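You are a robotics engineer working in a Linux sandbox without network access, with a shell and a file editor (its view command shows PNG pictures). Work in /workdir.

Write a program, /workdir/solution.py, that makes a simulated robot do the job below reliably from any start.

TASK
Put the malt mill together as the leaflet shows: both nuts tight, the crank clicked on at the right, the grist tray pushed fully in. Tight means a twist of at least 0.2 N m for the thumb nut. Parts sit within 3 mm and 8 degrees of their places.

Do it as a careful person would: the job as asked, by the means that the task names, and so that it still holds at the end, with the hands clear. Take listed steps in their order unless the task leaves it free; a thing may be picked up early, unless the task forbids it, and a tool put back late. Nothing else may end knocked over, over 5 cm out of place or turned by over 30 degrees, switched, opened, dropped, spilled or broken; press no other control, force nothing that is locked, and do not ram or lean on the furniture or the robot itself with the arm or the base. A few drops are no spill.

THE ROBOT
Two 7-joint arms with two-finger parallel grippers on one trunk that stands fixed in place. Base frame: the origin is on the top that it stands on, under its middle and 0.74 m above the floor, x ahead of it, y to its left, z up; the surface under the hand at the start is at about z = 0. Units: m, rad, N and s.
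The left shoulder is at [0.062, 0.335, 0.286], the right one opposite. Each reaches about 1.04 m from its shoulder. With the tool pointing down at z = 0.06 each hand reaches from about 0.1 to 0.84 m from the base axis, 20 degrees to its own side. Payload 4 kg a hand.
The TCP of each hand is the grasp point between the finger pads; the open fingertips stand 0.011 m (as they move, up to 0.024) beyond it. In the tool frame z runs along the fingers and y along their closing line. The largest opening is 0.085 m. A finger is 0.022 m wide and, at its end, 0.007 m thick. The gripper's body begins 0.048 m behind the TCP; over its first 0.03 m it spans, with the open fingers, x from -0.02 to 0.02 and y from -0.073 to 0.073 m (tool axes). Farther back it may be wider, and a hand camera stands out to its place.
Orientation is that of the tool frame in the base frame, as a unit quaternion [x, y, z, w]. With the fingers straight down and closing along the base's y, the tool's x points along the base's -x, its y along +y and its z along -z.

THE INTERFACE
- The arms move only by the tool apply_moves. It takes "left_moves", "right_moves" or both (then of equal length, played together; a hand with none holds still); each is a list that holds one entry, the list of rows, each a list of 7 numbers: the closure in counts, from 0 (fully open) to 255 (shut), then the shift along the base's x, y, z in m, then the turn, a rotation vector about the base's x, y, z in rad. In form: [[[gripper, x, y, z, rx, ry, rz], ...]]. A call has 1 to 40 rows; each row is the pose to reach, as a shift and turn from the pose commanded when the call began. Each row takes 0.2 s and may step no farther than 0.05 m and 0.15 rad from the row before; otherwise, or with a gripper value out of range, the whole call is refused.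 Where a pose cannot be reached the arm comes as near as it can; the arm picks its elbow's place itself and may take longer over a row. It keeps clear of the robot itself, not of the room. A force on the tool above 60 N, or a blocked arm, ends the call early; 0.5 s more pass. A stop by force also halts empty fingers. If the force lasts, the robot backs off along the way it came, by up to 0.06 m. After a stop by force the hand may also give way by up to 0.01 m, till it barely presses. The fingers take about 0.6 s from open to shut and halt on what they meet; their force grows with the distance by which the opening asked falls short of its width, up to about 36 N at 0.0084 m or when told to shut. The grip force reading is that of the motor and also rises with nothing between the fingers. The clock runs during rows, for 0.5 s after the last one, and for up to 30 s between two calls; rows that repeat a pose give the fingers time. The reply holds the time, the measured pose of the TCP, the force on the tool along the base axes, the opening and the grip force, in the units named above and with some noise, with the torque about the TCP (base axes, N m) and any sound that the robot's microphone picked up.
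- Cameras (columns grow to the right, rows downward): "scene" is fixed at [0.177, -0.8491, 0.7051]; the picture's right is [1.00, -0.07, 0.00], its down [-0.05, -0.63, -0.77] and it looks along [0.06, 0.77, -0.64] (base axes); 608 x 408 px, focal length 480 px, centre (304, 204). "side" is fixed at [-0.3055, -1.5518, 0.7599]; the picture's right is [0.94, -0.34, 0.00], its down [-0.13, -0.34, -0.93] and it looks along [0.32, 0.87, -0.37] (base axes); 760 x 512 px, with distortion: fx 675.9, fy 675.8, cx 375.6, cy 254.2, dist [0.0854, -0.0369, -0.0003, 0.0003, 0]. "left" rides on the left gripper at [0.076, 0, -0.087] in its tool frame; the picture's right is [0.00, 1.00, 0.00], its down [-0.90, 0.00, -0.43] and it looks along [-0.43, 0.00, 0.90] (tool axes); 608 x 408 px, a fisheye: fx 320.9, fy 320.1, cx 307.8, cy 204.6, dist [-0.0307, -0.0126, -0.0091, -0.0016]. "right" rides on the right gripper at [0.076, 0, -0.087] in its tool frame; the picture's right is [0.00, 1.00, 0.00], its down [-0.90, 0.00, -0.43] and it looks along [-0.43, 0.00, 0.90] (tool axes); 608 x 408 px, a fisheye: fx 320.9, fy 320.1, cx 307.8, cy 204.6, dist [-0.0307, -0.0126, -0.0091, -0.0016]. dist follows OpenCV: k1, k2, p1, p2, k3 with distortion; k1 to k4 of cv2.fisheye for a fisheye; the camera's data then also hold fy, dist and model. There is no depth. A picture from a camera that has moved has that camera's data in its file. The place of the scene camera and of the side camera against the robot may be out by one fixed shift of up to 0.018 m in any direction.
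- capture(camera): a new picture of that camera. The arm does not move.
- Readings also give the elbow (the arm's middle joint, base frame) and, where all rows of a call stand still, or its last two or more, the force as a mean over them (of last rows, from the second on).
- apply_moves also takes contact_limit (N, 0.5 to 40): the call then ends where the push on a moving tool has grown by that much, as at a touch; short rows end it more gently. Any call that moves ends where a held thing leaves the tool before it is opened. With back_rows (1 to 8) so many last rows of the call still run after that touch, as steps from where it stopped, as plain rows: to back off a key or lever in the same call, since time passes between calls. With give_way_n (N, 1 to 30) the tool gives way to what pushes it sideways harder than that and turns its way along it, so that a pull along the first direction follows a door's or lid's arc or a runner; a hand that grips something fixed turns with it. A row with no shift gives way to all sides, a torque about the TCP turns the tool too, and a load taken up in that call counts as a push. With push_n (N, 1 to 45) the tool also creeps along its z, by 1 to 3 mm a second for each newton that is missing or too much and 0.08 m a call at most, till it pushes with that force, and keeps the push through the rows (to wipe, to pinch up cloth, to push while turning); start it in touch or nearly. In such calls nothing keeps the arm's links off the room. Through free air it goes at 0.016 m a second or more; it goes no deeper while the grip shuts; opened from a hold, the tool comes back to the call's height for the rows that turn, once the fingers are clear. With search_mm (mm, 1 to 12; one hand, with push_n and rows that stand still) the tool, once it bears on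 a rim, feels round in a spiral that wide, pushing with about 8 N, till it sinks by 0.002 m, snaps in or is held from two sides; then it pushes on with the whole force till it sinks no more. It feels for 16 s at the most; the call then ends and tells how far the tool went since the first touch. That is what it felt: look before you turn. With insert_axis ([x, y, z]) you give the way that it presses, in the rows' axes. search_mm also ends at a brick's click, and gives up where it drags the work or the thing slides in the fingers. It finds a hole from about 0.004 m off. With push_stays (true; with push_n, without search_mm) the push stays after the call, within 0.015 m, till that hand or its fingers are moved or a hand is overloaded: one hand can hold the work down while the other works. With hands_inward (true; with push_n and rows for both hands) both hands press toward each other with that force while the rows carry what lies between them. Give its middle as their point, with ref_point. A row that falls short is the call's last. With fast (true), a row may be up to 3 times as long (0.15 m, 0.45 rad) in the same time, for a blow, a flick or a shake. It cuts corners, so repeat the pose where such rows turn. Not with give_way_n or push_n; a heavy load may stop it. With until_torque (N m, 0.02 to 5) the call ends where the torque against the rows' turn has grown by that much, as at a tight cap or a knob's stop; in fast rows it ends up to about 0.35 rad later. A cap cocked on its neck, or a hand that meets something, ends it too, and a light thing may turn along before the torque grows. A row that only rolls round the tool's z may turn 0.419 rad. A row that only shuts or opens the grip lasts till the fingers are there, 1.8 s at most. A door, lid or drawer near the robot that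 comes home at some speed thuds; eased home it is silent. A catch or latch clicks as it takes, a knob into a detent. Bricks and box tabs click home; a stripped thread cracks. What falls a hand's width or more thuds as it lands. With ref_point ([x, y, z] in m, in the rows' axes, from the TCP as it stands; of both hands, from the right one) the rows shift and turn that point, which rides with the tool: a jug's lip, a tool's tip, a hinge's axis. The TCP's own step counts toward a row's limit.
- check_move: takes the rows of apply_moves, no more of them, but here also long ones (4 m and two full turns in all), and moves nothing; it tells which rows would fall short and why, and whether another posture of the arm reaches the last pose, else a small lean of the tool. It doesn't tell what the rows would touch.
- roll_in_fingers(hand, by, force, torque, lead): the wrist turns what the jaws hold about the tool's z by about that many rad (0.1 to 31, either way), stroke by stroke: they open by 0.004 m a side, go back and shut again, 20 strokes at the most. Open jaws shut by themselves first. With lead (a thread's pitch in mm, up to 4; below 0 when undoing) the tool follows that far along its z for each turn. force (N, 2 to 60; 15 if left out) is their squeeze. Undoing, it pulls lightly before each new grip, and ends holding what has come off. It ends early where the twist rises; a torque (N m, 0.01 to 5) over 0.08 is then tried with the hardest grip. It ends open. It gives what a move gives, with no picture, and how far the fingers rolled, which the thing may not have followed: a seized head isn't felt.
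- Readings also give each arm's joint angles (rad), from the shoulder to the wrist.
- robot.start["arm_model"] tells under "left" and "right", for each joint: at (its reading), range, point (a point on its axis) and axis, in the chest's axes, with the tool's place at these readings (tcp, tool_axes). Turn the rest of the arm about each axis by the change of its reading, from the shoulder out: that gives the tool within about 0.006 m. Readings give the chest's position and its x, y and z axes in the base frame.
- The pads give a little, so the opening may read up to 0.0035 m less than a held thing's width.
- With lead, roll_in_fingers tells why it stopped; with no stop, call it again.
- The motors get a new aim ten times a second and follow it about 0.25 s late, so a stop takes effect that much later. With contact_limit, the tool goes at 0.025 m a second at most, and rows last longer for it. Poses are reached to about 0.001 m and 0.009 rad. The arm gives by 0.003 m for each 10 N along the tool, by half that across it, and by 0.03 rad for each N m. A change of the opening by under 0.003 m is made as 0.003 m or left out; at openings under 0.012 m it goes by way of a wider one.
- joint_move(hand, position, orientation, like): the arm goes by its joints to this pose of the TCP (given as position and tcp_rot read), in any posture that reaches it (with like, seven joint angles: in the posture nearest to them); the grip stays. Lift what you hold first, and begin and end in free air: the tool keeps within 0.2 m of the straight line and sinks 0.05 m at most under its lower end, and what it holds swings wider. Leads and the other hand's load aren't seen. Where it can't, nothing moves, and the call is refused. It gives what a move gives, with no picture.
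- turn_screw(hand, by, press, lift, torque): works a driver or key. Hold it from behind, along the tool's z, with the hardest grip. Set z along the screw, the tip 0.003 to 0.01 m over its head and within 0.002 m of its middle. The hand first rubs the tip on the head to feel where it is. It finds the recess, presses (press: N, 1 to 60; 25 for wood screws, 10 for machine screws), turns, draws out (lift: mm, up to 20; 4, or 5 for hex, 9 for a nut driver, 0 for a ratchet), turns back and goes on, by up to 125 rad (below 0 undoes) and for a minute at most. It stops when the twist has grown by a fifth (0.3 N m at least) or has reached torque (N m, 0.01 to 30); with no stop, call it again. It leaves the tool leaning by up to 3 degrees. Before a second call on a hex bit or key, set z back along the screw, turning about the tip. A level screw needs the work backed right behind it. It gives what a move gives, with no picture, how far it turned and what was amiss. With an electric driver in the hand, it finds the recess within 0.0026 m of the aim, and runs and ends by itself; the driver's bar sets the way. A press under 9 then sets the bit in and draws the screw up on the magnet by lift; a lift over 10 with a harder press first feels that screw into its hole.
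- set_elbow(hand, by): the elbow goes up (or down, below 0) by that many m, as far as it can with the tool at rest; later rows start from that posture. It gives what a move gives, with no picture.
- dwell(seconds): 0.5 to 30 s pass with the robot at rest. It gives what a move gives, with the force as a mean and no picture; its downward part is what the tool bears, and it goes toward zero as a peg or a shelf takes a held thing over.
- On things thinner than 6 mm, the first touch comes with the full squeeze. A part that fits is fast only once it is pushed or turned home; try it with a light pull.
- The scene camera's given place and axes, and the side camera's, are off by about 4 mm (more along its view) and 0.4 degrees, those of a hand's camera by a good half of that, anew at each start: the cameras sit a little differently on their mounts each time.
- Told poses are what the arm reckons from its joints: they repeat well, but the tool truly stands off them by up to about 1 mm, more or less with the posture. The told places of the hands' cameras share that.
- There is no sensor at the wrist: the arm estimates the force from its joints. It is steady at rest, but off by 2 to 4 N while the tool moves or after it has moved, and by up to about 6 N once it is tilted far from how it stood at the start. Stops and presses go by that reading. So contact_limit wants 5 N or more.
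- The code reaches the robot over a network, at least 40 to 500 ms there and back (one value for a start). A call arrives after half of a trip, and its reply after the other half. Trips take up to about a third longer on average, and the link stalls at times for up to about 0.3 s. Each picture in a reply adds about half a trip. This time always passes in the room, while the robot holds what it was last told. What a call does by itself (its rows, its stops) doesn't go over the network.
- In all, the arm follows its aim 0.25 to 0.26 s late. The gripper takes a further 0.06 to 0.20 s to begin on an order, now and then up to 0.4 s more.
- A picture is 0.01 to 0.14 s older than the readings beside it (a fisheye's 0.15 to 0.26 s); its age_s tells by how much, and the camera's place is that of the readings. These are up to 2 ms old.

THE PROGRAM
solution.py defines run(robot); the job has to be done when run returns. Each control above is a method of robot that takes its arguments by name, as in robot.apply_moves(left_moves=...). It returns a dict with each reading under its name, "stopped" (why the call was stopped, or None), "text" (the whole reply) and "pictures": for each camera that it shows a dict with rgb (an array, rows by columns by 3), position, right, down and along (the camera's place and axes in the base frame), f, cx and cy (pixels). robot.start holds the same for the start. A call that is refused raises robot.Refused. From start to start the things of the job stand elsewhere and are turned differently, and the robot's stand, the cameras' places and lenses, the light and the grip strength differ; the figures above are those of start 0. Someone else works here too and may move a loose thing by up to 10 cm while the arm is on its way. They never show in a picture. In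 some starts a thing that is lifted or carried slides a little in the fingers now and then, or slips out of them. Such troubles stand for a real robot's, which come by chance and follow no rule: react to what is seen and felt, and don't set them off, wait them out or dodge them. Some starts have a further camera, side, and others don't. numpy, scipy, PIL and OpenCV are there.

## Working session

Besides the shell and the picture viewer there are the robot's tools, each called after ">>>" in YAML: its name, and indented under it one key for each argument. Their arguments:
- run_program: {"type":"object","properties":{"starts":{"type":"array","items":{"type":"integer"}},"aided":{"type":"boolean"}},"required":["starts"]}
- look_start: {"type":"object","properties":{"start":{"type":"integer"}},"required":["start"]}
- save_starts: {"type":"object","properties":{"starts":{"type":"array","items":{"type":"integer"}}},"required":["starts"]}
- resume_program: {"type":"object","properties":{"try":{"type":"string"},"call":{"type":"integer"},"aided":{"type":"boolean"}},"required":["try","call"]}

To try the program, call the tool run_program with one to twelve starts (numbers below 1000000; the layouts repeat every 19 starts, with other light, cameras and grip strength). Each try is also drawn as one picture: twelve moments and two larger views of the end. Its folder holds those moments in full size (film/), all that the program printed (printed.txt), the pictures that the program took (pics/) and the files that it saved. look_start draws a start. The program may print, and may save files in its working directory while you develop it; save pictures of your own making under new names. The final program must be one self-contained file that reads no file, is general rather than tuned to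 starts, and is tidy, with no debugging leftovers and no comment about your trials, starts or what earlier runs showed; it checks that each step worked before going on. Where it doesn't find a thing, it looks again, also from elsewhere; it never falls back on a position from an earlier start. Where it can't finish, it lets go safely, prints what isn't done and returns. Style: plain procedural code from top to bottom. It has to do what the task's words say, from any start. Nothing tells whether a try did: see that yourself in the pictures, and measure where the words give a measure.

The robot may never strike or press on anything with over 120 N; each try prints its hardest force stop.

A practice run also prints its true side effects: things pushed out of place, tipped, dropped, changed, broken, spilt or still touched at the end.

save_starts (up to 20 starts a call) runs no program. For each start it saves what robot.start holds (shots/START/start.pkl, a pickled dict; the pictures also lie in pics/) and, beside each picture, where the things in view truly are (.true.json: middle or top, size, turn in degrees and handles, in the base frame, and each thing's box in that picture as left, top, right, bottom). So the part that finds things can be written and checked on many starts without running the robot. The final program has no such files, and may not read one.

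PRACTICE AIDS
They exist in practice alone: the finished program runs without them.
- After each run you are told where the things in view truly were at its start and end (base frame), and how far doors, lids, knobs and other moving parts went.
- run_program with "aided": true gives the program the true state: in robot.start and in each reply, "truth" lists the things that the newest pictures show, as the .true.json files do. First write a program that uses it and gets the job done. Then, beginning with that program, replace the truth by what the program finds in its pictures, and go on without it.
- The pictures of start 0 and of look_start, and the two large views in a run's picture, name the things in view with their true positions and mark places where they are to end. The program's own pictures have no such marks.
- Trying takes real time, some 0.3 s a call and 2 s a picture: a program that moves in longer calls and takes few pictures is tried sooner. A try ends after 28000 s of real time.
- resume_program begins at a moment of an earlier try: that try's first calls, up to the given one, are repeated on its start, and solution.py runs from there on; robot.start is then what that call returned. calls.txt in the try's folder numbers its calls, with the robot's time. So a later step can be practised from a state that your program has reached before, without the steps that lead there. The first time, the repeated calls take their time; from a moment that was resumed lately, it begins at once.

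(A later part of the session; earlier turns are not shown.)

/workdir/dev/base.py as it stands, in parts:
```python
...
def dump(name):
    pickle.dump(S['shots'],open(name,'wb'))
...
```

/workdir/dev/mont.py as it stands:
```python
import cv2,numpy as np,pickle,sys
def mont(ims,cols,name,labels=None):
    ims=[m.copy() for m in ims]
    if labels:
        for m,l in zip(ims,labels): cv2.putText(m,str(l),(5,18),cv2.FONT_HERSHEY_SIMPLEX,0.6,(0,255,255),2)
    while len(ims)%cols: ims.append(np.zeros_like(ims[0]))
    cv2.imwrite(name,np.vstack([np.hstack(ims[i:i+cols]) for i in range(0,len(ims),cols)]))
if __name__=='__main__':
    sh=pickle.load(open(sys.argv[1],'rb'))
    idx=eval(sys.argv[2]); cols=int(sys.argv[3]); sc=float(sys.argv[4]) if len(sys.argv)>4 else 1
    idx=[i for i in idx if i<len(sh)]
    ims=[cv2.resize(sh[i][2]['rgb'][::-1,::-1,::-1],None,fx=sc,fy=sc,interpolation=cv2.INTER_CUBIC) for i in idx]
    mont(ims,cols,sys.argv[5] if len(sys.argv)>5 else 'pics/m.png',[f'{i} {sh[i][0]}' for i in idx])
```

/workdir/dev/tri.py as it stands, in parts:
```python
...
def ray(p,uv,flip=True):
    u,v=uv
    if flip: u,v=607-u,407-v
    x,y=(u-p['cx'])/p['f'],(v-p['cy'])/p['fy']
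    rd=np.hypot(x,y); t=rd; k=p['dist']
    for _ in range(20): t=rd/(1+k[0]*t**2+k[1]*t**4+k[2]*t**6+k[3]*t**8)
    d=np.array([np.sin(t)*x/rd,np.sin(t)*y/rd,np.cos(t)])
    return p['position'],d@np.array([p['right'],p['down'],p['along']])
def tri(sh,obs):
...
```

View /workdir/pics/m2.png

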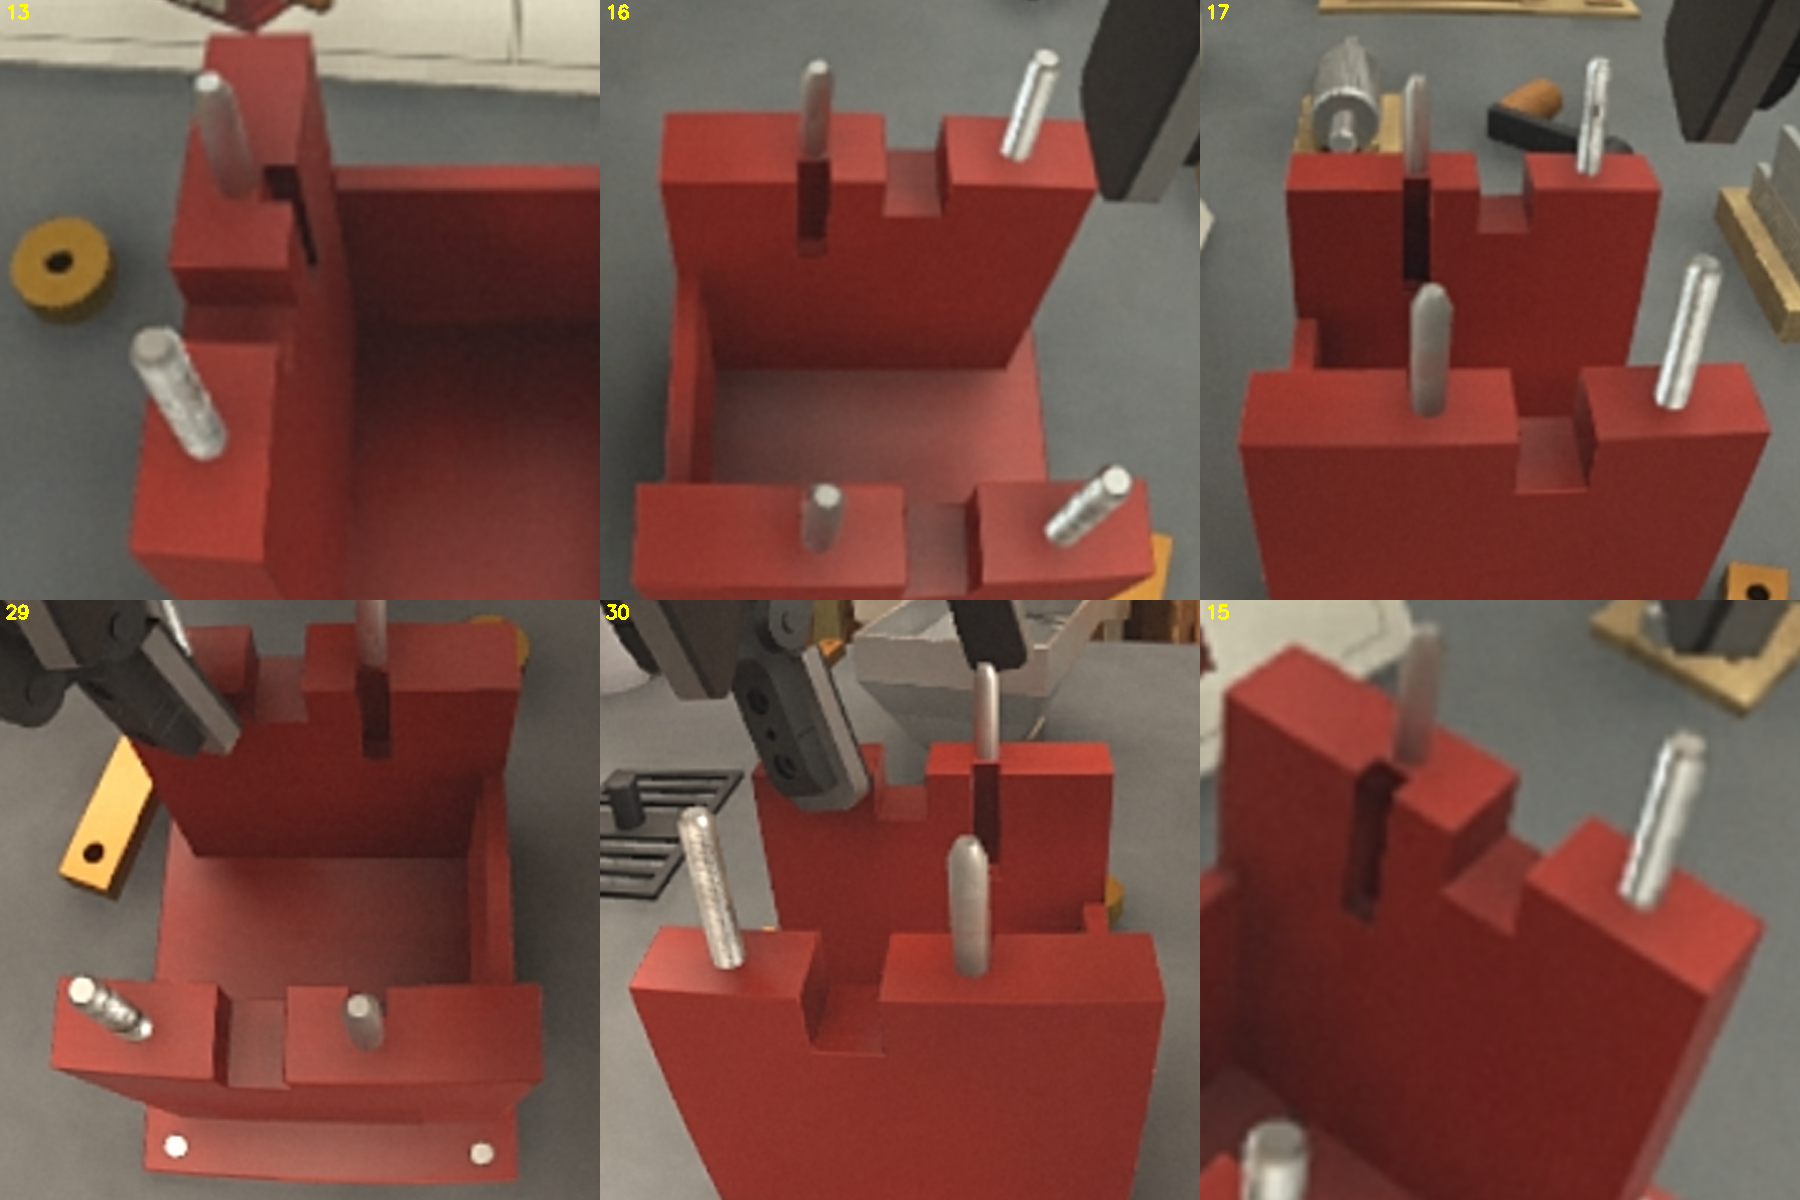

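```bash
cd /workdir; cat > dev/vis.py <<'EOF'
import numpy as np, cv2, pickle
from scipy.spatial import ConvexHull
from scipy.spatial.transform import Rotation as Rot
np.set_printoptions(precision=4,suppress=True,linewidth=200)
MM=1e-3
def pose(p=(0,0,0),rv=(0,0,0)):
    T=np.eye(4); T[:3,:3]=Rot.from_rotvec(rv).as_matrix(); T[:3,3]=p; return T
def flat(x,y,yaw,z=0.): return pose((x,y,z),(0,0,yaw))
def inv(T):
    I=np.eye(4); I[:3,:3]=T[:3,:3].T; I[:3,3]=-T[:3,:3].T@T[:3,3]; return I
def app(T,P): return np.asarray(P)@T[:3,:3].T+T[:3,3]
def box(x0,x1,y0,y1,z0,z1): return np.array([(x,y,z) for x in (x0,x1) for y in (y0,y1) for z in (z0,z1)],float)*MM
def circle(axis,u,v,w,r,n=24):
    a=np.arange(n)*2*np.pi/n
    P=np.stack([u+r*np.cos(a),v+r*np.sin(a),np.full(n,float(w))],1)*MM
    return P if axis=='z' else P[:,[0,2,1]]
def rod(axis,u,v,*profile,n=24): return np.vstack([circle(axis,u,v,w,r,n) for w,r in profile])
def planes_of(V):
    return np.unique(np.round(ConvexHull(V).equations,7),axis=0)
def make(solids,rings=(),step=0.003):
    planes=[planes_of(V) for V in solids]
    E=[];base=0
    for V in solids:
        h=ConvexHull(V)
        for i,nb in enumerate(h.neighbors):
            for k,j in enumerate(nb):
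                n1,n2=h.equations[i,:3],h.equations[j,:3]
                if i<j and n1@n2<0.9999:
                    a,b=np.delete(h.simplices[i],k); E.append((base+a,base+b,n1,n2,n1@n2<0.9))
        base+=len(V)
    for V in rings:
        for a in range(len(V)): E.append((base+a,base+(a+1)%len(V),np.zeros(3),np.zeros(3),True))
        base+=len(V)
    V=np.vstack(list(solids)+list(rings))
    rows=[]
    for a,b,n1,n2,sharp in E:
        n=max(1,int(round(np.linalg.norm(V[a]-V[b])/step)))
        rows+=[(a,b,(i+.5)/n,n1,n2,sharp) for i in range(n)]
    a,b,f,N1,N2,sharp=[np.array(c) for c in zip(*rows)]
    P=V[a]*(1-f[:,None])+V[b]*f[:,None]; T=V[b]-V[a]; T/=np.linalg.norm(T,axis=1)[:,None]
    U=np.cross(T,[0.31,0.53,0.79]); U/=np.linalg.norm(U,axis=1)[:,None]; W=np.cross(T,U)
    ang=np.arange(24)*np.pi/12
    Q=P[:,None]+2e-4*(np.cos(ang)[:,None]*U[:,None]+np.sin(ang)[:,None]*W[:,None])
    ins=np.any([(Q@pl[:,:3].T+pl[:,3]<1e-6).all(2) for pl in planes],0).sum(1)
    keep=(ins<22)&((abs(ins-12)>1)|~sharp|~N1.any(1))
    m=dict(P=P,T=T,N1=N1,N2=N2,sharp=sharp,a=a,b=b,f=f)
    m={k:v[keep] for k,v in m.items()}; m['planes']=planes; m['V']=V; m['solids']=solids
    return m
def blocked(P,eye,planes):
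    out=np.zeros(len(P),bool); D=eye-P
    for pl in planes:
        s=P@pl[:,:3].T+pl[:,3]+1.5e-4; d=D@pl[:,:3].T
        t=-s/np.where(abs(d)<1e-12,1e-12,d)
        t0=np.where(d<0,t,0).max(1); t1=np.where(d>=0,t,1).min(1)
        out|=np.maximum(t0,0)<np.minimum(t1,1)
    return out
def campose(p):
    T=np.eye(4); R=np.stack([p['right'],p['down'],p['along']],1)
    T[:3,:3]=Rot.from_matrix(R).as_matrix(); T[:3,3]=p['position']; return T
def project(p,X):
    r=np.hypot(X[...,0],X[...,1])+1e-12; t=np.arctan2(r,X[...,2]); k=p['dist']; t=np.minimum(t,1.3);t2=t*t
    s=t*(1+t2*(k[0]+t2*(k[1]+t2*(k[2]+t2*k[3]))))/r
    return np.stack([p['cx']+p['f']*s*X[...,0],p['cy']+p['fy']*s*X[...,1]],-1)
def visible(p,m,C,occ=()):
    """C: camera from model; occ: (planes, their frame from camera)"""
    eye=inv(C)[:3,3]; D=eye-m['P']
    ok=m['sharp']|(((D*m['N1']).sum(1)>0)!=((D*m['N2']).sum(1)>0))
    X=app(C,m['P']); uv=project(p,X); h,w=p['rgb'].shape[:2]
    ok&=(uv>4).all(1)&(uv<[w-5,h-5]).all(1)&(np.hypot(uv[:,0]-p['cx'],uv[:,1]-p['cy'])<315)
    i=np.flatnonzero(ok)
    i=i[~blocked(m['P'][i],eye,m['planes'])]
    for planes,T in occ:
        i=i[~blocked(app(T,X[i]),T[:3,3],planes)]
    return i
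def image(p):
    if 'img' not in p: p['img']=cv2.GaussianBlur(p['rgb'].astype(np.float32),(0,0),0.6)
    return p['img']
def edges(p,m,C,i,reach):
    X=app(C,m['P'][i]); uv=project(p,X); t=project(p,X+1e-4*m['T'][i]@C[:3,:3].T)-uv
    t/=np.linalg.norm(t,axis=1)[:,None]+1e-12; n=t[:,::-1]*[1,-1]
    s=np.arange(-reach-1,reach+1.01,0.5)
    prof=0
    for o in (-1.5,0,1.5):
        q=(uv[:,None]+s[:,None]*n[:,None]+o*t[:,None]).astype(np.float32)
        prof=prof+cv2.remap(image(p),q[...,0],q[...,1],cv2.INTER_CUBIC,borderMode=cv2.BORDER_REPLICATE)/3
    g=np.linalg.norm(prof[:,2:]-prof[:,:-2],axis=2); s=s[1:-1]
    l,c,r=g[:,:-2],g[:,1:-1],g[:,2:]; s=s[1:-1]
    peak=(c>=l)&(c>r)&(c>2.5)
    score=peak*c/(c+10)*np.exp(-0.5*(s/(0.6*reach))**2)
    k=score.argmax(1); j=np.arange(len(k)); l,c,r=l[j,k],c[j,k],r[j,k]
    d=s[k]+0.25*(l-r)/np.minimum(l-2*c+r,-1e-6)
    w=peak[j,k]*c/(c+10)
    return uv+np.where(w>0,d,0)[:,None]*n,n,w
def draw(p,items,scale=2,gamma=1.0):
    im=cv2.resize(p['rgb'][:,:,::-1],None,fx=scale,fy=scale,interpolation=cv2.INTER_CUBIC)
    im=(255*(im/255.)**gamma).astype(np.uint8)
    for m,C,occ in items:
        i=visible(p,m,C,occ)
        for u,v in (project(p,app(C,m['P'][i]))+0.5)*scale-0.5:
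            cv2.circle(im,(int(u*16),int(v*16)),16,(0,255,0),-1,cv2.LINE_AA,4)
    return im[::-1,::-1].copy()
CAM=np.eye(4); _a=np.arctan2(0.4305,0.9026)
CAM[:3,:3]=np.array([[0,1,0],[-np.cos(_a),0,-np.sin(_a)],[-np.sin(_a),0,np.cos(_a)]]).T; CAM[:3,3]=[0.076,0,-0.087]
OPEN=[planes_of(np.vstack([box(-13,13,s*41,s*53,-30,13),box(-22,22,s*25,s*78,-62,-24)])) for s in (1,-1)]+[planes_of(box(-40,40,-45,45,-140,-50))]
EOF
cat > dev/pfit.py <<'EOF'
from vis import *
def pfit(shots,objs,par,free,sig,reaches=(6,4,3,2,2),verbose=True,occ=None):
    """objs: list of (builder(par)->(solids,rings), posefn(par,shot)->world pose, shot indices). par: dict; camera corrections in par[hand+'0'..'5']"""
    def cam(par,h,p): return campose(p)@pose([par.get(f'{h}{k}',0)*MM for k in range(3)],[par.get(f'{h}{k}',0)*MM for k in range(3,6)])
    def camk(par,k):
        _,h,p=shots[k][:3]
        return pose([par.get(f's{k}_{j}',0)*MM for j in range(3)])@cam(par,h,p)
    def pic(par,k):
        p=shots[k][2]
        return {**p,'f':p['f']*(1+par.get('df',0)*MM),'fy':p['fy']*(1+par.get('df',0)*MM)} if 'df' in par else p
    par=dict(par); x0=np.array([par.setdefault(k,0.) for k in free]); sg=np.array([sig.get(k,sig['*']) for k in free])
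    for reach in reaches:
        obs=[]
        for build,pf,idx in objs:
            m=make(*build(par)); o=[]
            for k in idx:
                p=shots[k][2]; Tc=camk(par,k); C=inv(Tc)@pf(par,shots[k])
                oc=[(OPEN,inv(campose(p)@inv(CAM))@Tc)] if occ is None else occ(build,k,Tc)
                i=visible(p,m,C,oc)
                if len(i)==0: continue
                e,n,w=edges(p,m,C,i,reach); o.append((k,i,e,n,w))
            obs.append((m,o))
        def res(x):
            q={**par,**dict(zip(free,x))}; out=[]
            for (build,pf,idx),(m,o) in zip(objs,obs):
                s,r=build(q); V=np.vstack(list(s)+list(r)); P=V[m['a']]*(1-m['f'][:,None])+V[m['b']]*m['f'][:,None]
                for k,i,e,n,w in o:
                    out.append(((project(pic(q,k),app(inv(camk(q,k))@pf(q,shots[k]),P[i]))-e)*n).sum(1))
            return np.concatenate(out)
        W=np.concatenate([w for m,o in obs for k,i,e,n,w in o])
        x=np.array([par[k] for k in free]); r=res(x)
        J=np.stack([(res(x+1e-3*np.eye(len(x))[j])-r)/1e-3 for j in range(len(x))],1)
        dx=np.zeros(len(x))
        for it in range(8):
            rr=r+J@dx; w=W/(1+(rr/(0.2*reach))**2)
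            A=J.T@(J*w[:,None])+np.diag(1/sg**2)
            dx=-np.linalg.solve(A,J.T@(w*r)+(x-x0)/sg**2)
        par.update(zip(free,x+dx)); rr=r+J@dx
        if verbose: print('reach',reach,'n',len(r),'med',np.median(abs(rr[W>0])).round(3),'inl',np.mean((abs(rr)<0.7)&(W>0)).round(2))
    sd=np.sqrt(np.diag(np.linalg.inv(A)))
    if verbose: print(', '.join(f'{k}={par[k]:.2f}({s:.2f})' for k,s in zip(free,sd)))
    def show(k,scale=2,gamma=1.):
        p=shots[k][2]; Tc=camk(par,k)
        return draw(p,[(make(*b(par)),inv(Tc)@pf(par,shots[k]),[(OPEN,inv(campose(p)@inv(CAM))@Tc)] if occ is None else occ(b,k,Tc)) for b,pf,idx in objs if k in idx],scale,gamma)
    return par,show
def at(n): return lambda q,s: flat(q[n+'x']*MM,q[n+'y']*MM,np.radians(q[n+'a']),q.get(n+'z',0)*MM)
def frame(q):
    S=[box(q['bx0'],q['bx1'],-q['by'],q['by'],0,q['bz'])]; R=[]
    for s in (1,-1):
        yi,yo,ys=s*q['yi'],s*q['yo'],s*q['ys']; n,sl=q['notch'],q['slot']; sx=q['sx']; top=q['top']
        S+=[box(q['x0'],q['x1'],yi,yo,q['bz'],q['sz']),box(q['x0'],sx-sl,yi,yo,q['sz'],q['nz']),box(q['x0'],-n,yi,yo,q['nz'],top),box(n,sx-sl,yi,yo,q['nz'],top),
            box(sx-sl,sx+sl,ys,yo,q['sz'],top),box(sx+sl,q['x1'],yi,yo,q['sz'],top),
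            rod('z',q['stx'],s*q['py'],(top,q['str']),(q['stz']-1.2,q['str']),(q['stz'],q['str']-1.0)),
            rod('z',q['dx'],s*q['py'],(top,q['dr']),(q['dz']-4,q['dr']),(q['dz'],q['dr']-1.4))]
        R+=[circle('z',x,s*q['ry'],q['bz']+0.5,q['rr'],12) for x in (q['rx0'],q['rx1'])]
    S+=[box(q['wx0'],q['wx1'],-q['yi'],q['yi'],q['bz'],q['wz'])]
    return S,R
FR=dict(bx0=-43,bx1=53,by=63,bz=4,yi=31,yo=49,ys=36.5,notch=6.5,slot=3.5,sx=22,top=97,x0=-35,x1=52,sz=68,nz=85,stx=-22,py=40,stz=126,dx=22,dz=121,dr=3,ry=57,rx0=-37,rx1=48,rr=3,wx0=48,wx1=53,wz=57); FR['str']=3
EOF
cat > dev/f1.py <<'EOF'
from pfit import *
from mont import mont
sh=pickle.load(open('runs/003_start10/shots.pkl','rb'))
par={**FR,'Fx':346,'Fy':-80,'Fa':0}
cams=[f'left{k}' for k in range(6)]
idx=[11,12,13,14,15,16,17]
sig={'*':3,**{f'left{k}':4 for k in range(3,6)}}
par,show=pfit(sh,[(frame,at('F'),idx)],par,['Fx','Fy','Fa']+cams,sig,(8,6,4))
par,show=pfit(sh,[(frame,at('F'),idx)],par,['Fx','Fy','Fa']+cams+list(FR),sig,(6,5,4,3,2,2))
pickle.dump(par,open('dev/par_frame.pkl','wb'))
mont([show(k,3)[300:1224,450:1370] for k in (13,14,16,17)],2,'pics/m.png')
EOF
PYTHONPATH=dev python3 dev/f1.py
```

```text
Traceback (most recent call last):
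  File "/workdir/dev/f1.py", line 1, in <module>
    from pfit import *
  File "/workdir/dev/pfit.py", line 1, in <module>
    from vis import *
  File "/workdir/dev/vis.py", line 1, in <module>
    import numpy as np, cv2, pickle
ModuleNotFoundError: No module named 'cv2'
```

View /workdir/pics/m.png

```text
The path /workdir/pics/m.png does not exist. Please provide a valid path.
```

```bash
cd /workdir; echo $PYTHONPATH; time python3 dev/f1.py
```

```text
reach 8 n 5606 med 0.941 inl 0.4
reach 6 n 5577 med 0.877 inl 0.42
reach 4 n 5572 med 0.783 inl 0.46
Fx=345.40(0.04), Fy=-80.50(0.04), Fa=-0.14(0.06), left0=-0.92(0.14), left1=-1.55(0.08), left2=-0.53(0.07), left3=-8.42(0.43), left4=0.83(0.77), left5=3.93(0.64)
reach 6 n 5572 med 0.383 inl 0.7
reach 5 n 5604 med 0.352 inl 0.75
reach 4 n 5642 med 0.341 inl 0.76
reach 3 n 5631 med 0.33 inl 0.78
reach 2 n 5628 med 0.321 inl 0.78
reach 2 n 5638 med 0.321 inl 0.78
Fx=345.87(0.08), Fy=-80.83(0.05), Fa=-0.15(0.05), left0=-0.89(0.13), left1=0.35(0.15), left2=-2.30(0.24), left3=-1.93(0.60), left4=-1.23(0.73), left5=5.04(0.63), bx0=-47.46(0.11), bx1=51.12(0.40), by=66.07(0.11), bz=3.42(0.18), yi=31.21(0.05), yo=48.98(0.07), ys=36.20(0.17), notch=6.41(0.06), slot=3.38(0.06), sx=21.00(0.08), top=97.95(0.13), x0=-38.01(0.08), x1=51.97(0.10), sz=67.48(0.47), nz=85.31(0.22), stx=-21.00(0.07), py=40.07(0.05), stz=127.47(0.17), dx=21.03(0.07), dz=122.18(0.16), dr=2.93(0.03), ry=58.20(0.14), rx0=-38.14(0.16), rx1=48.18(0.26), rr=3.05(0.09), wx0=46.46(0.12), wx1=51.99(0.15), wz=58.94(0.19), str=2.78(0.03)
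real	0m3.051s
user	0m3.333s
sys	0m0.521s
```

View /workdir/pics/m.png

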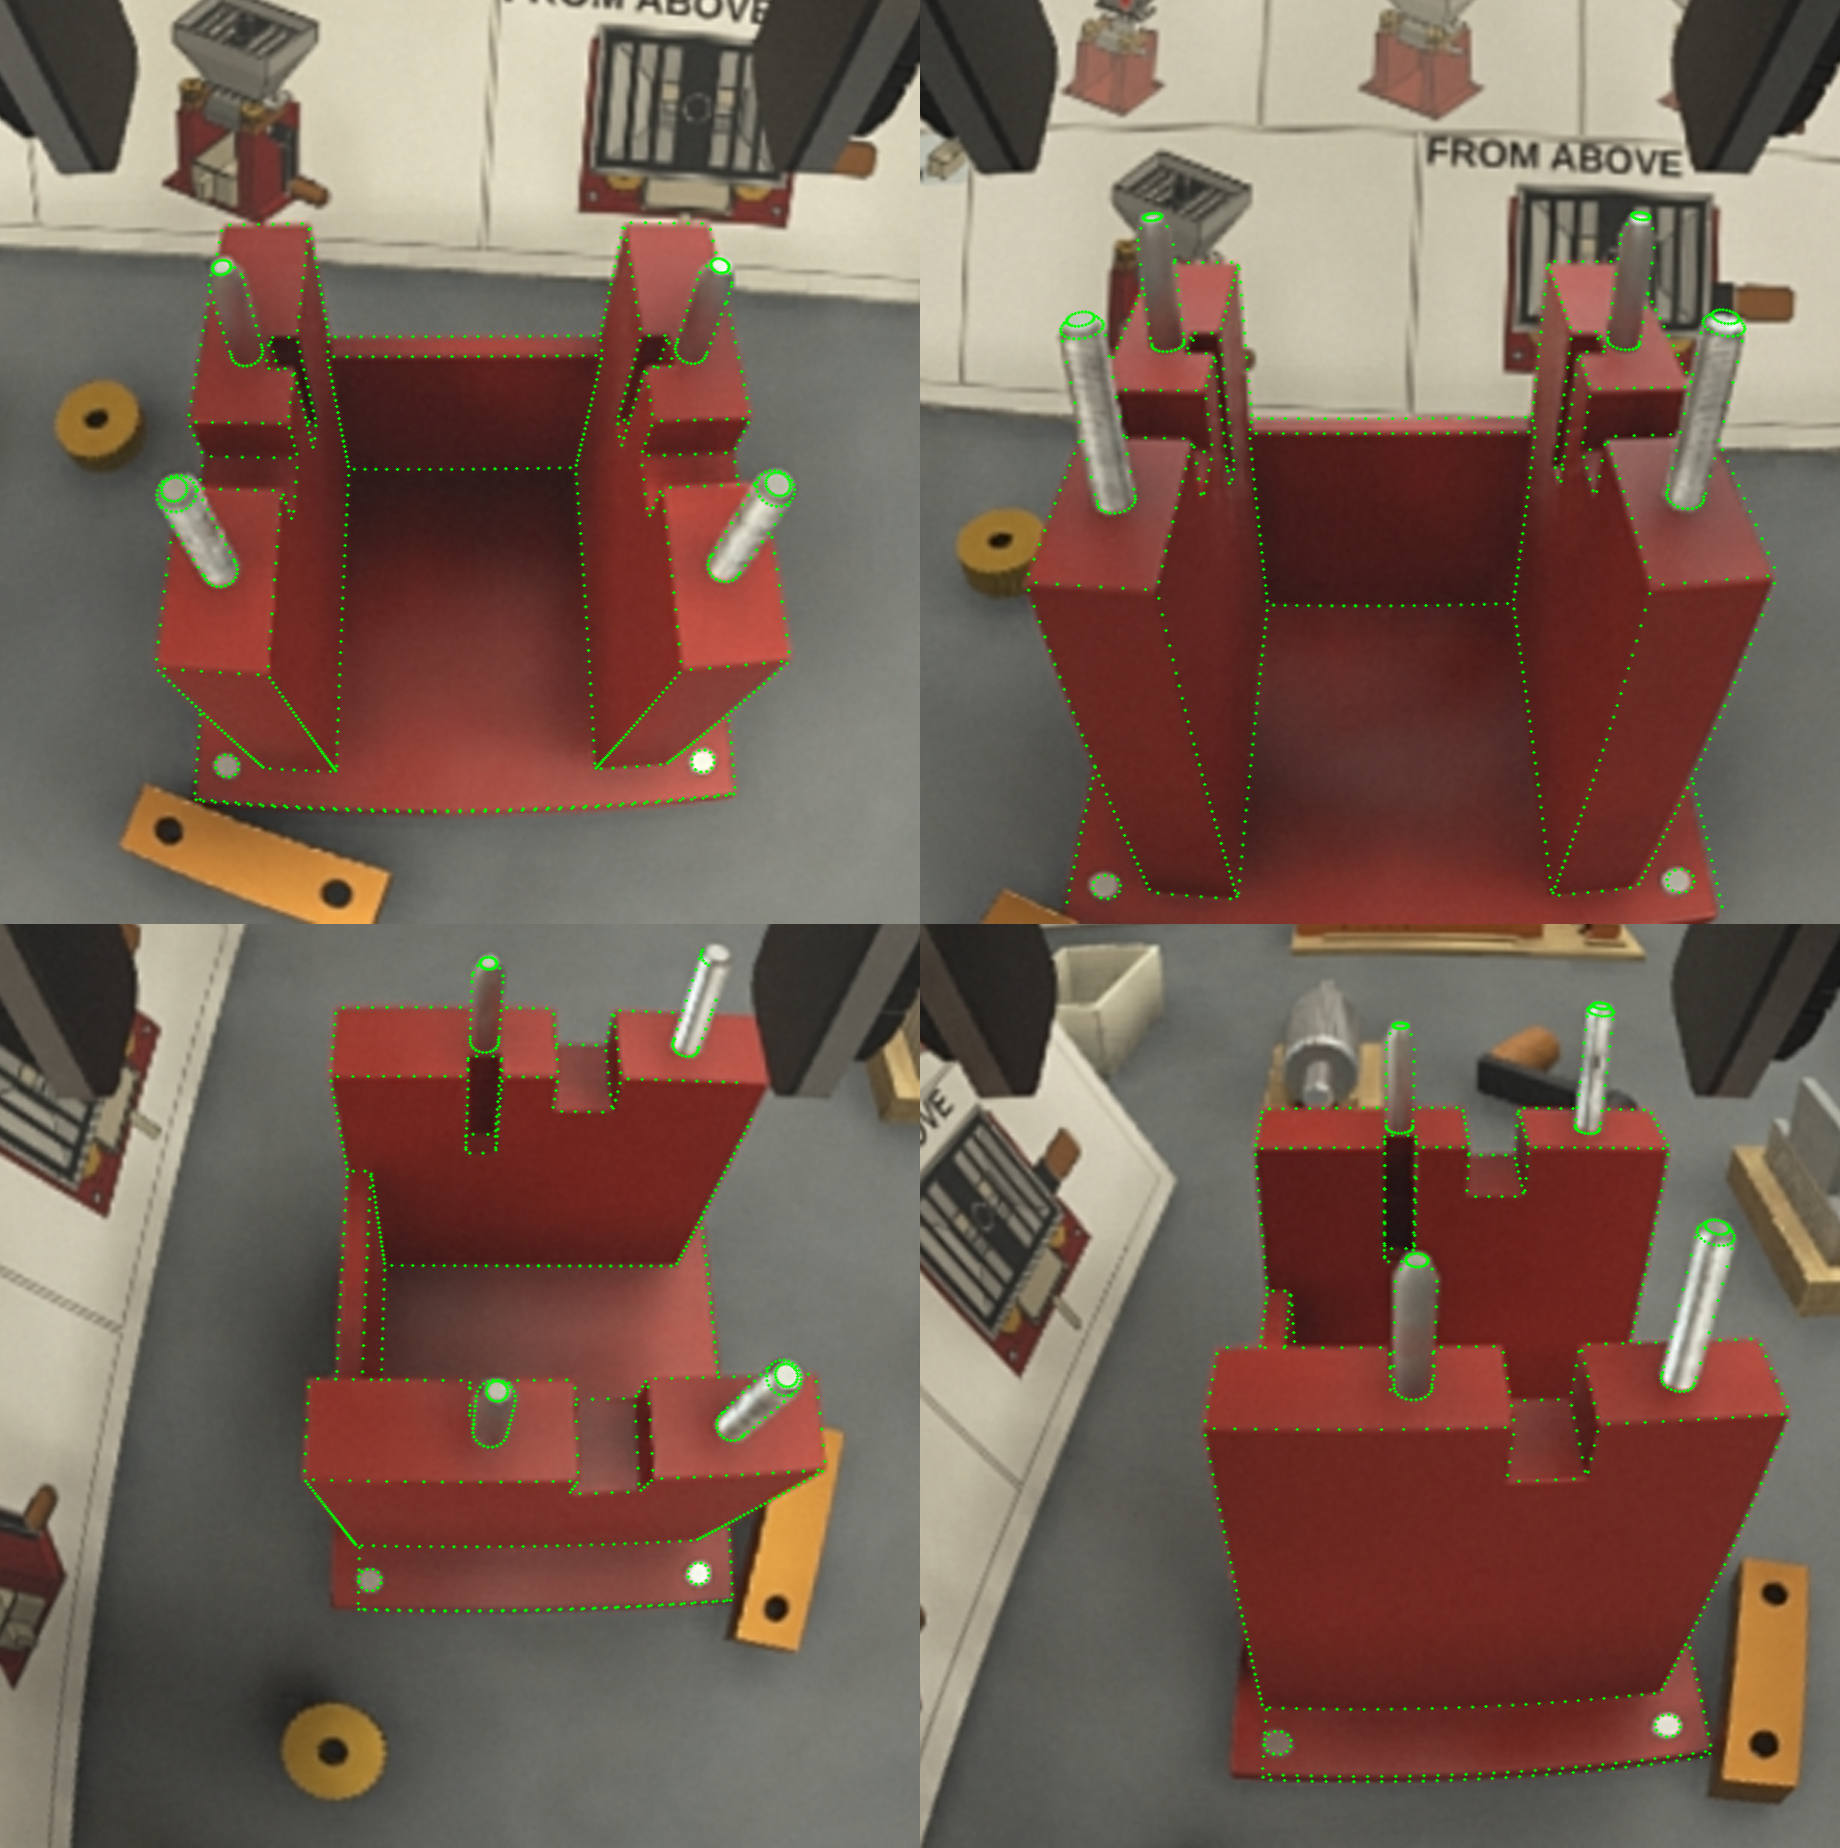

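```bash
cd /workdir; cat >> dev/pfit.py <<'EOF'
def rect(hx,hy,z): return box(-hx,hx,-hy,hy,z,z)[::2]
def walls(lo,hi,t):
    (ax,ay,az),(bx,by,bz)=lo,hi; S=[]
    for s in (1,-1):
        S.append(np.array([(s*(x-d),k*y,z) for x,y,z in (lo,hi) for d in (0,t) for k in (1,-1)],float)*MM)
        S.append(np.array([(k*x,s*(y-d),z) for x,y,z in (lo,hi) for d in (0,t) for k in (1,-1)],float)*MM)
    return S
def hopper(q):  # long side along y
    t=q['h_t']; S=walls((q['h_x'],q['h_y'],q['h_c']),(q['h_x'],q['h_y'],q['h_z']),t)+walls((q['h_tx'],q['h_ty'],q['h_f']),(q['h_x'],q['h_y'],q['h_c']),t)
    for s in (1,-1):
        S+=[box(-q['h_fx'],q['h_fx'],s*(q['h_ty']-t),s*q['h_fy'],0,q['h_f']),box(s*(q['h_tx']-t),s*q['h_fx'],-(q['h_ty']-t),q['h_ty']-t,0,q['h_f']),
            box(-q['h_lx'],q['h_lx'],s*q['h_ly'],s*(q['h_y']-t),q['h_lz']-2,q['h_lz'])]
    return S,[circle('z',0,s*q['h_hy'],q['h_f'],q['h_hr'],12) for s in (1,-1)]
HO=dict(h_t=2,h_x=45,h_y=62,h_c=64,h_z=84,h_tx=16,h_ty=28,h_f=4,h_fx=18,h_fy=49,h_lx=30,h_ly=54,h_lz=68,h_hy=40,h_hr=3.5)
def guard(q):
    S=[box(s*q['g_xi'],s*q['g_x'],-q['g_y'],q['g_y'],0,q['g_z']) for s in (1,-1)]
    S+=[box(-q['g_xi'],q['g_xi'],-q['g_c'],q['g_c'],0,q['g_z']),rod('z',0,0,(q['g_z'],q['g_r']),(q['g_h']-1,q['g_r']),(q['g_h'],q['g_r']-1))]
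    for s in (1,-1):
        for a,b in ((q['g_1'],q['g_2']),(q['g_3'],q['g_4']),(q['g_5'],q['g_y'])): S.append(box(-q['g_xi'],q['g_xi'],s*a,s*b,0,q['g_z']))
    return S,[]
GU=dict(g_x=41,g_y=58,g_z=3,g_xi=35,g_c=11,g_r=8,g_h=28,g_1=21,g_2=26,g_3=36,g_4=41,g_5=52)
def cap(q): return [box(-q['c_x'],q['c_x'],-q['c_y'],q['c_y'],0,q['c_z'])],[circle('z',s*q['c_h'],0,q['c_z'],q['c_r'],12) for s in (1,-1)]
CA=dict(c_x=31,c_y=9,c_z=12,c_h=21,c_r=3.6)
def nut(q): return [rod('z',0,0,(0,q['n_r']),(q['n_z'],q['n_r']))],[circle('z',0,0,q['n_z'],q['n_h'],12)]
NU=dict(n_r=12.3,n_z=14,n_h=3.2)
def plate(q): return [box(-q['p_t'],q['p_t'],-q['p_y'],q['p_y'],4,q['p_s']),box(-q['p_t'],q['p_t'],-q['p_w'],q['p_w'],q['p_s'],q['p_z']),box(-q['p_hx'],q['p_hx'],-q['p_hy'],q['p_hy'],0,q['p_hz'])],[]
PL=dict(p_t=2.8,p_y=35.5,p_s=32,p_w=20,p_z=60,p_hx=12,p_hy=42,p_hz=16)
def roller(q):
    z=q['r_z']
    return [rod('y',0,z,(-q['r_l'],q['r_r']-2),(-q['r_l']+2,q['r_r']),(q['r_l']-2,q['r_r']),(q['r_l'],q['r_r']-2)),rod('y',0,z,(q['r_b'],q['r_s']),(q['r_a'],q['r_s'])),rod('y',0,z,(q['r_c'],q['r_e']-1.5),(q['r_c']+2,q['r_e']),(q['r_b'],q['r_e'])),
        box(-q['r_hx'],q['r_hx'],-q['r_hy'],q['r_hy'],0,q['r_hz'])],[]
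RO=dict(r_z=23,r_l=30,r_r=17,r_s=6,r_a=49,r_b=-56,r_c=-77,r_e=5,r_hx=25,r_hy=37,r_hz=5)
def crank(q):  # origin: socket mouth, under the axis; socket opens to +y
    return [rod('y',0,11,(0,q['k_r']),(-q['k_l'],q['k_r'])),box(0,q['k_e'],-q['k_a'],-q['k_b'],11-q['k_w'],11+q['k_w']),
        rod('y',q['k_x'],11,(-q['k_b'],q['k_g']-2.5),(-q['k_b']-5,q['k_g']),(-q['k_t']+5,q['k_g']),(-q['k_t'],q['k_g']-3))],[circle('y',0,11,0,q['k_h'],12)]
KR=dict(k_r=11,k_l=22,k_e=68,k_a=15,k_b=22.5,k_w=8,k_x=60,k_g=11,k_t=63,k_h=5.5)
def tray(q):  # fin toward -x
    S=walls((q['t_x'],q['t_y'],0),(q['t_x'],q['t_y'],q['t_z']),q['t_t'])+[box(-q['t_x'],q['t_x'],-q['t_y'],q['t_y'],0,2.5),box(-q['t_f'],-q['t_x'],-q['t_w'],q['t_w'],q['t_a'],q['t_b'])]
    return S,[]
TR=dict(t_x=46,t_y=29.5,t_z=40,t_t=2.5,t_f=69,t_w=3.5,t_a=14,t_b=34)
EOF
cat > dev/f2.py <<'EOF'
from pfit import *
from mont import mont
sh=pickle.load(open('runs/003_start10/shots.pkl','rb'))
par=pickle.load(open('dev/par_frame.pkl','rb'))
par.update(bx1=58,bx0=-46,bz=5,**HO,**GU,**CA,**NU,**PL,**RO,**KR,**TR)
def rel(x,y,a,dx,dy): 
    c,s=np.cos(np.radians(a)),np.sin(np.radians(a)); return x+c*dx-s*dy,y+s*dx+c*dy,a
P=dict(H=(362,167,-16),G=(187,90,-3),C=(284,-31,73),N=(403,23,0),M=(207,-79,0),P=(215,-210,0),R=(396,-327,0),K=rel(286,-314,-39,-30,31.5),T=rel(525,-379,-98,11.5,0))
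for k,v in P.items(): par.update({k+'x':v[0],k+'y':v[1],k+'a':v[2]})
objs=[(frame,at('F'),[11,12,13,14,15,16,17,19,23,30,31]),(hopper,at('H'),[11,13,14,18,19,21,24]),(guard,at('G'),[23,24]),(cap,at('C'),[13,15,19,23,31]),(nut,at('N'),[12,13,15,16,18,19]),(nut,at('M'),[15,16,17,23,29,31,32]),
 (plate,at('P'),[15,17,31,32,40]),(roller,at('R'),[34,35,36,38,43]),(crank,at('K'),[31,32,36,37,38,40]),(tray,at('T'),[34,41,42,36,43])]
cams=[f'{h}{k}' for k in range(6) for h in ('left','right')]
sig={'*':3,**{f'{h}{k}':4 for k in range(3,6) for h in ('left','right')}}
poses=[k+c for k in list(P)+['F'] for c in 'xya']
par,show=pfit(sh,objs,par,poses+cams,sig,(9,7,5))
shf=[f's{k}_{j}' for k in sorted({k for o in objs for k in o[2]}) for j in range(3)]
sig.update({k:0.1 for k in shf})
dims=[k for D in (FR,HO,GU,CA,NU,PL,RO,KR,TR) for k in D]
par,show=pfit(sh,objs,par,poses+cams+dims,sig,(8,7,6,5,4))
par,show=pfit(sh,objs,par,poses+cams+dims+shf,sig,(4,3,3,2))
pickle.dump(par,open('dev/par_all.pkl','wb'))
mont([show(k,1.5,0.7) for k in (18,19,24,14,40,36)],2,'pics/m.png')
mont([show(k,1.5,0.7) for k in (23,32,35,37,41,42)],2,'pics/m2.png')
EOF
time python3 dev/f2.py
```

```text
reach 9 n 19438 med 0.751 inl 0.48
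reach 7 n 19394 med 0.669 inl 0.51
reach 5 n 19396 med 0.612 inl 0.55
Hx=361.27(0.04), Hy=166.24(0.04), Ha=-15.76(0.04), Gx=186.13(0.05), Gy=90.12(0.04), Ga=-2.85(0.06), Cx=282.94(0.06), Cy=-31.06(0.09), Ca=72.77(0.16), Nx=401.83(0.09), Ny=22.79(0.09), Na=-0.31(2.79), Mx=206.37(0.08), My=-78.52(0.09), Ma=0.39(2.81), Px=214.33(0.05), Py=-209.01(0.07), Pa=-0.29(0.10), Rx=394.53(0.04), Ry=-328.68(0.05), Ra=-0.14(0.06), Kx=282.17(0.07), Ky=-269.82(0.05), Ka=-38.64(0.07), Tx=522.89(0.05), Ty=-390.24(0.05), Ta=-97.73(0.06), Fx=346.03(0.02), Fy=-80.70(0.02), Fa=-0.09(0.02), left0=-1.06(0.04), right0=0.84(0.08), left1=0.09(0.05), right1=0.40(0.09), left2=-2.29(0.04), right2=2.04(0.05), left3=-4.02(0.26), right3=3.00(0.54), left4=0.55(0.20), right4=-7.42(0.42), left5=4.61(0.13), right5=2.68(0.25)
reach 8 n 19390 med 0.445 inl 0.67
reach 7 n 19302 med 0.41 inl 0.7
reach 6 n 19277 med 0.397 inl 0.72
reach 5 n 19348 med 0.38 inl 0.73
reach 4 n 19315 med 0.359 inl 0.74
Hx=361.50(0.05), Hy=166.21(0.04), Ha=-15.75(0.03), Gx=186.31(0.05), Gy=89.73(0.04), Ga=-3.02(0.05), Cx=282.97(0.07), Cy=-31.08(0.09), Ca=72.76(0.16), Nx=401.69(0.10), Ny=22.62(0.09), Na=-0.52(2.79), Mx=206.42(0.08), My=-78.65(0.09), Ma=1.04(2.80), Px=214.40(0.04), Py=-209.41(0.06), Pa=-0.11(0.07), Rx=394.70(0.04), Ry=-329.33(0.05), Ra=0.04(0.06), Kx=282.13(0.08), Ky=-270.48(0.09), Ka=-39.06(0.13), Tx=523.33(0.05), Ty=-390.54(0.05), Ta=-97.52(0.06), Fx=346.26(0.05), Fy=-80.56(0.02), Fa=-0.11(0.02), left0=-0.51(0.05), right0=0.42(0.09), left1=0.39(0.07), right1=-0.37(0.09), left2=-1.51(0.06), right2=2.75(0.06), left3=-1.48(0.30), right3=-1.69(0.54), left4=-1.86(0.22), right4=-4.56(0.44), left5=3.25(0.14), right5=1.34(0.27), bx0=-47.88(0.07), bx1=57.52(0.15), by=65.49(0.06), bz=3.80(0.10), yi=31.10(0.03), yo=48.64(0.04),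 ys=36.02(0.14), notch=6.35(0.05), slot=3.36(0.05), sx=20.89(0.07), top=98.08(0.06), x0=-37.99(0.06), x1=51.68(0.07), sz=67.79(0.37), nz=85.45(0.16), stx=-20.95(0.06), py=39.81(0.03), stz=127.56(0.07), dx=20.94(0.06), dz=122.30(0.08), dr=2.94(0.03), ry=57.74(0.10), rx0=-38.17(0.12), rx1=47.72(0.19), rr=3.08(0.07), wx0=46.27(0.09), wx1=51.82(0.12), wz=58.82(0.15), str=2.76(0.03), h_t=2.10(0.04), h_x=44.92(0.04), h_y=61.82(0.04), h_c=61.92(0.08), h_z=83.67(0.07), h_tx=15.04(0.07), h_ty=30.03(0.11), h_f=4.60(0.12), h_fx=17.69(0.10), h_fy=48.15(0.21), h_lx=29.76(0.22), h_ly=53.18(0.08), h_lz=63.93(0.16), h_hy=39.01(0.41), h_hr=3.16(0.28), g_x=41.24(0.08), g_y=58.50(0.07), g_z=2.31(0.12), g_xi=34.84(0.08), g_c=12.33(0.07), g_r=7.78(0.07), g_h=27.73(0.29), g_1=21.75(0.06), g_2=27.39(0.08), g_3=36.78(0.06), g_4=42.50(0.08), g_5=51.85(0.07), c_x=30.66(0.12), c_y=8.84(0.06), c_z=11.74(0.14), c_h=20.96(0.13), c_r=3.37(0.09), n_r=12.47(0.05), n_z=13.87(0.12), n_h=3.33(0.09), p_t=2.69(0.04), p_y=35.57(0.12), p_s=33.52(0.15), p_w=19.92(0.09), p_z=59.67(0.17), p_hx=13.96(0.05), p_hy=43.80(0.08), p_hz=15.66(0.10), r_z=22.45(0.07), r_l=29.98(0.06), r_r=16.98(0.05), r_s=5.92(0.06), r_a=51.07(0.12), r_b=-55.62(0.13), r_c=-73.27(0.11), r_e=4.87(0.07), r_hx=25.91(0.06), r_hy=39.85(0.07), r_hz=4.56(0.13), k_r=10.87(0.07), k_l=21.58(0.12), k_e=67.36(0.19), k_a=13.53(0.15), k_b=20.57(0.15), k_w=8.45(0.09), k_x=60.01(0.13), k_g=10.64(0.06), k_t=62.56(0.18), k_h=5.08(0.31), t_x=44.40(0.05), t_y=28.63(0.05), t_z=39.83(0.07), t_t=0.40(0.06), t_f=69.49(0.15), t_w=3.84(0.08), t_a=10.79(0.31), t_b=34.49(0.15)
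reach 4 n 19329 med 0.293 inl 0.79
reach 3 n 20080 med 0.297 inl 0.79
reach 3 n 20728 med 0.305 inl 0.78
reach 2 n 20735 med 0.293 inl 0.78
Hx=361.51(0.09), Hy=166.36(0.08), Ha=-15.75(0.04), Gx=186.40(0.09), Gy=89.81(0.09), Ga=-3.06(0.06), Cx=283.11(0.09), Cy=-30.96(0.11), Ca=72.77(0.17), Nx=401.74(0.12), Ny=22.80(0.12), Na=-0.61(2.82), Mx=206.45(0.10), My=-78.65(0.11), Ma=1.34(2.84), Px=214.49(0.07), Py=-209.47(0.08), Pa=-0.10(0.08), Rx=394.71(0.08), Ry=-329.35(0.08), Ra=0.00(0.07), Kx=282.04(0.10), Ky=-270.44(0.11), Ka=-39.16(0.15), Tx=522.98(0.08), Ty=-390.40(0.07), Ta=-97.72(0.05), Fx=346.30(0.07), Fy=-80.39(0.05), Fa=-0.08(0.03), left0=-0.39(0.08), right0=0.08(0.11), left1=0.21(0.11), right1=-0.90(0.12), left2=-1.53(0.10), right2=2.81(0.09), left3=-2.22(0.40), right3=-4.08(0.62), left4=-1.66(0.32), right4=-2.24(0.56), left5=3.01(0.26), right5=1.66(0.33), bx0=-47.82(0.09), bx1=57.41(0.16), by=65.42(0.07), bz=3.98(0.12), yi=31.07(0.03), yo=48.67(0.05), ys=35.96(0.16), notch=6.33(0.05), slot=3.35(0.06), sx=20.87(0.07), top=98.09(0.09), x0=-37.91(0.07), x1=51.58(0.08), sz=67.65(0.46), nz=85.52(0.18), stx=-20.90(0.07), py=39.85(0.04), stz=127.46(0.10), dx=20.91(0.06), dz=122.18(0.11), dr=2.94(0.03), ry=57.78(0.11), rx0=-38.08(0.13), rx1=47.73(0.20), rr=3.08(0.08), wx0=46.15(0.11), wx1=51.72(0.13), wz=59.03(0.18), str=2.79(0.03), h_t=2.14(0.05), h_x=44.96(0.04), h_y=61.80(0.05), h_c=61.98(0.11), h_z=83.76(0.11), h_tx=15.06(0.08), h_ty=30.04(0.12), h_f=4.76(0.15), h_fx=17.80(0.11), h_fy=48.42(0.21), h_lx=29.80(0.25), h_ly=53.13(0.09), h_lz=63.89(0.20), h_hy=39.15(0.44), h_hr=3.13(0.30), g_x=41.35(0.09), g_y=58.66(0.09), g_z=1.69(0.17), g_xi=34.61(0.09), g_c=12.39(0.07), g_r=7.84(0.09), g_h=27.43(0.38), g_1=21.68(0.07), g_2=27.50(0.09), g_3=36.75(0.07), g_4=42.66(0.09), g_5=51.85(0.08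), c_x=30.69(0.13), c_y=8.86(0.06), c_z=11.76(0.16), c_h=20.96(0.13), c_r=3.37(0.10), n_r=12.54(0.05), n_z=13.90(0.14), n_h=3.36(0.10), p_t=2.68(0.05), p_y=35.67(0.13), p_s=33.50(0.18), p_w=19.95(0.10), p_z=59.40(0.20), p_hx=13.97(0.05), p_hy=43.76(0.09), p_hz=15.59(0.12), r_z=22.44(0.10), r_l=29.97(0.06), r_r=17.00(0.05), r_s=5.95(0.07), r_a=51.02(0.14), r_b=-55.59(0.15), r_c=-73.16(0.14), r_e=4.87(0.09), r_hx=26.29(0.08), r_hy=39.85(0.08), r_hz=4.64(0.16), k_r=10.79(0.08), k_l=21.61(0.14), k_e=67.42(0.21), k_a=13.38(0.16), k_b=20.53(0.16), k_w=8.50(0.10), k_x=60.03(0.15), k_g=10.64(0.07), k_t=62.35(0.21), k_h=4.78(0.34), t_x=44.21(0.05), t_y=28.75(0.04), t_z=39.90(0.09), t_t=-0.00(0.05), t_f=69.47(0.18), t_w=3.83(0.11), t_a=10.85(0.33), t_b=34.60(0.18), s11_0=-0.22(0.07), s11_1=0.14(0.07), s11_2=-0.06(0.09), s12_0=0.09(0.07), s12_1=0.21(0.06), s12_2=-0.02(0.09), s13_0=0.18(0.06), s13_1=0.15(0.05), s13_2=0.07(0.07), s14_0=0.03(0.07), s14_1=-0.23(0.05), s14_2=0.10(0.07), s15_0=0.07(0.06), s15_1=0.08(0.06), s15_2=0.01(0.08), s16_0=-0.12(0.07), s16_1=0.18(0.07), s16_2=-0.12(0.08), s17_0=-0.20(0.07), s17_1=0.10(0.08), s17_2=-0.08(0.07), s18_0=0.05(0.07), s18_1=0.05(0.07), s18_2=-0.00(0.09), s19_0=0.08(0.07), s19_1=-0.17(0.06), s19_2=0.09(0.07), s21_0=0.05(0.08), s21_1=0.15(0.07), s21_2=0.14(0.07), s23_0=0.06(0.07), s23_1=-0.10(0.07), s23_2=-0.01(0.08), s24_0=-0.08(0.08), s24_1=0.08(0.08), s24_2=-0.09(0.07), s29_0=-0.02(0.10), s29_1=-0.04(0.10), s29_2=0.01(0.10), s30_0=-0.20(0.07), s30_1=-0.28(0.09), s30_2=-0.20(0.08), s31_0=0.23(0.06), s31_1=-0.20(0.07), s31_2=-0.06(0.08), s32_0=0.12(0.07), s32_1=-0.03(0.07), s32_2=0.00(0.09), s34_0=-0.12(0.07), s34_1=-0.12(0.06), s34_2=0.02(0.09), s35_0=-0.04(0.08), s35_1=-0.04(0.07), s35_2=-0.03(0.09), s36_0=0.04(0.07), s36_1=0.18(0.07),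 s36_2=0.10(0.07), s37_0=-0.07(0.08), s37_1=-0.00(0.08), s37_2=0.01(0.10), s38_0=0.09(0.08), s38_1=-0.07(0.07), s38_2=0.03(0.09), s40_0=-0.10(0.09), s40_1=-0.06(0.09), s40_2=0.14(0.08), s41_0=-0.09(0.08), s41_1=-0.12(0.08), s41_2=0.00(0.10), s42_0=-0.09(0.08), s42_1=0.08(0.07), s42_2=0.01(0.08), s43_0=0.25(0.08), s43_1=0.04(0.09), s43_2=-0.08(0.08)
real	0m21.651s
user	0m23.891s
sys	0m0.412s
```

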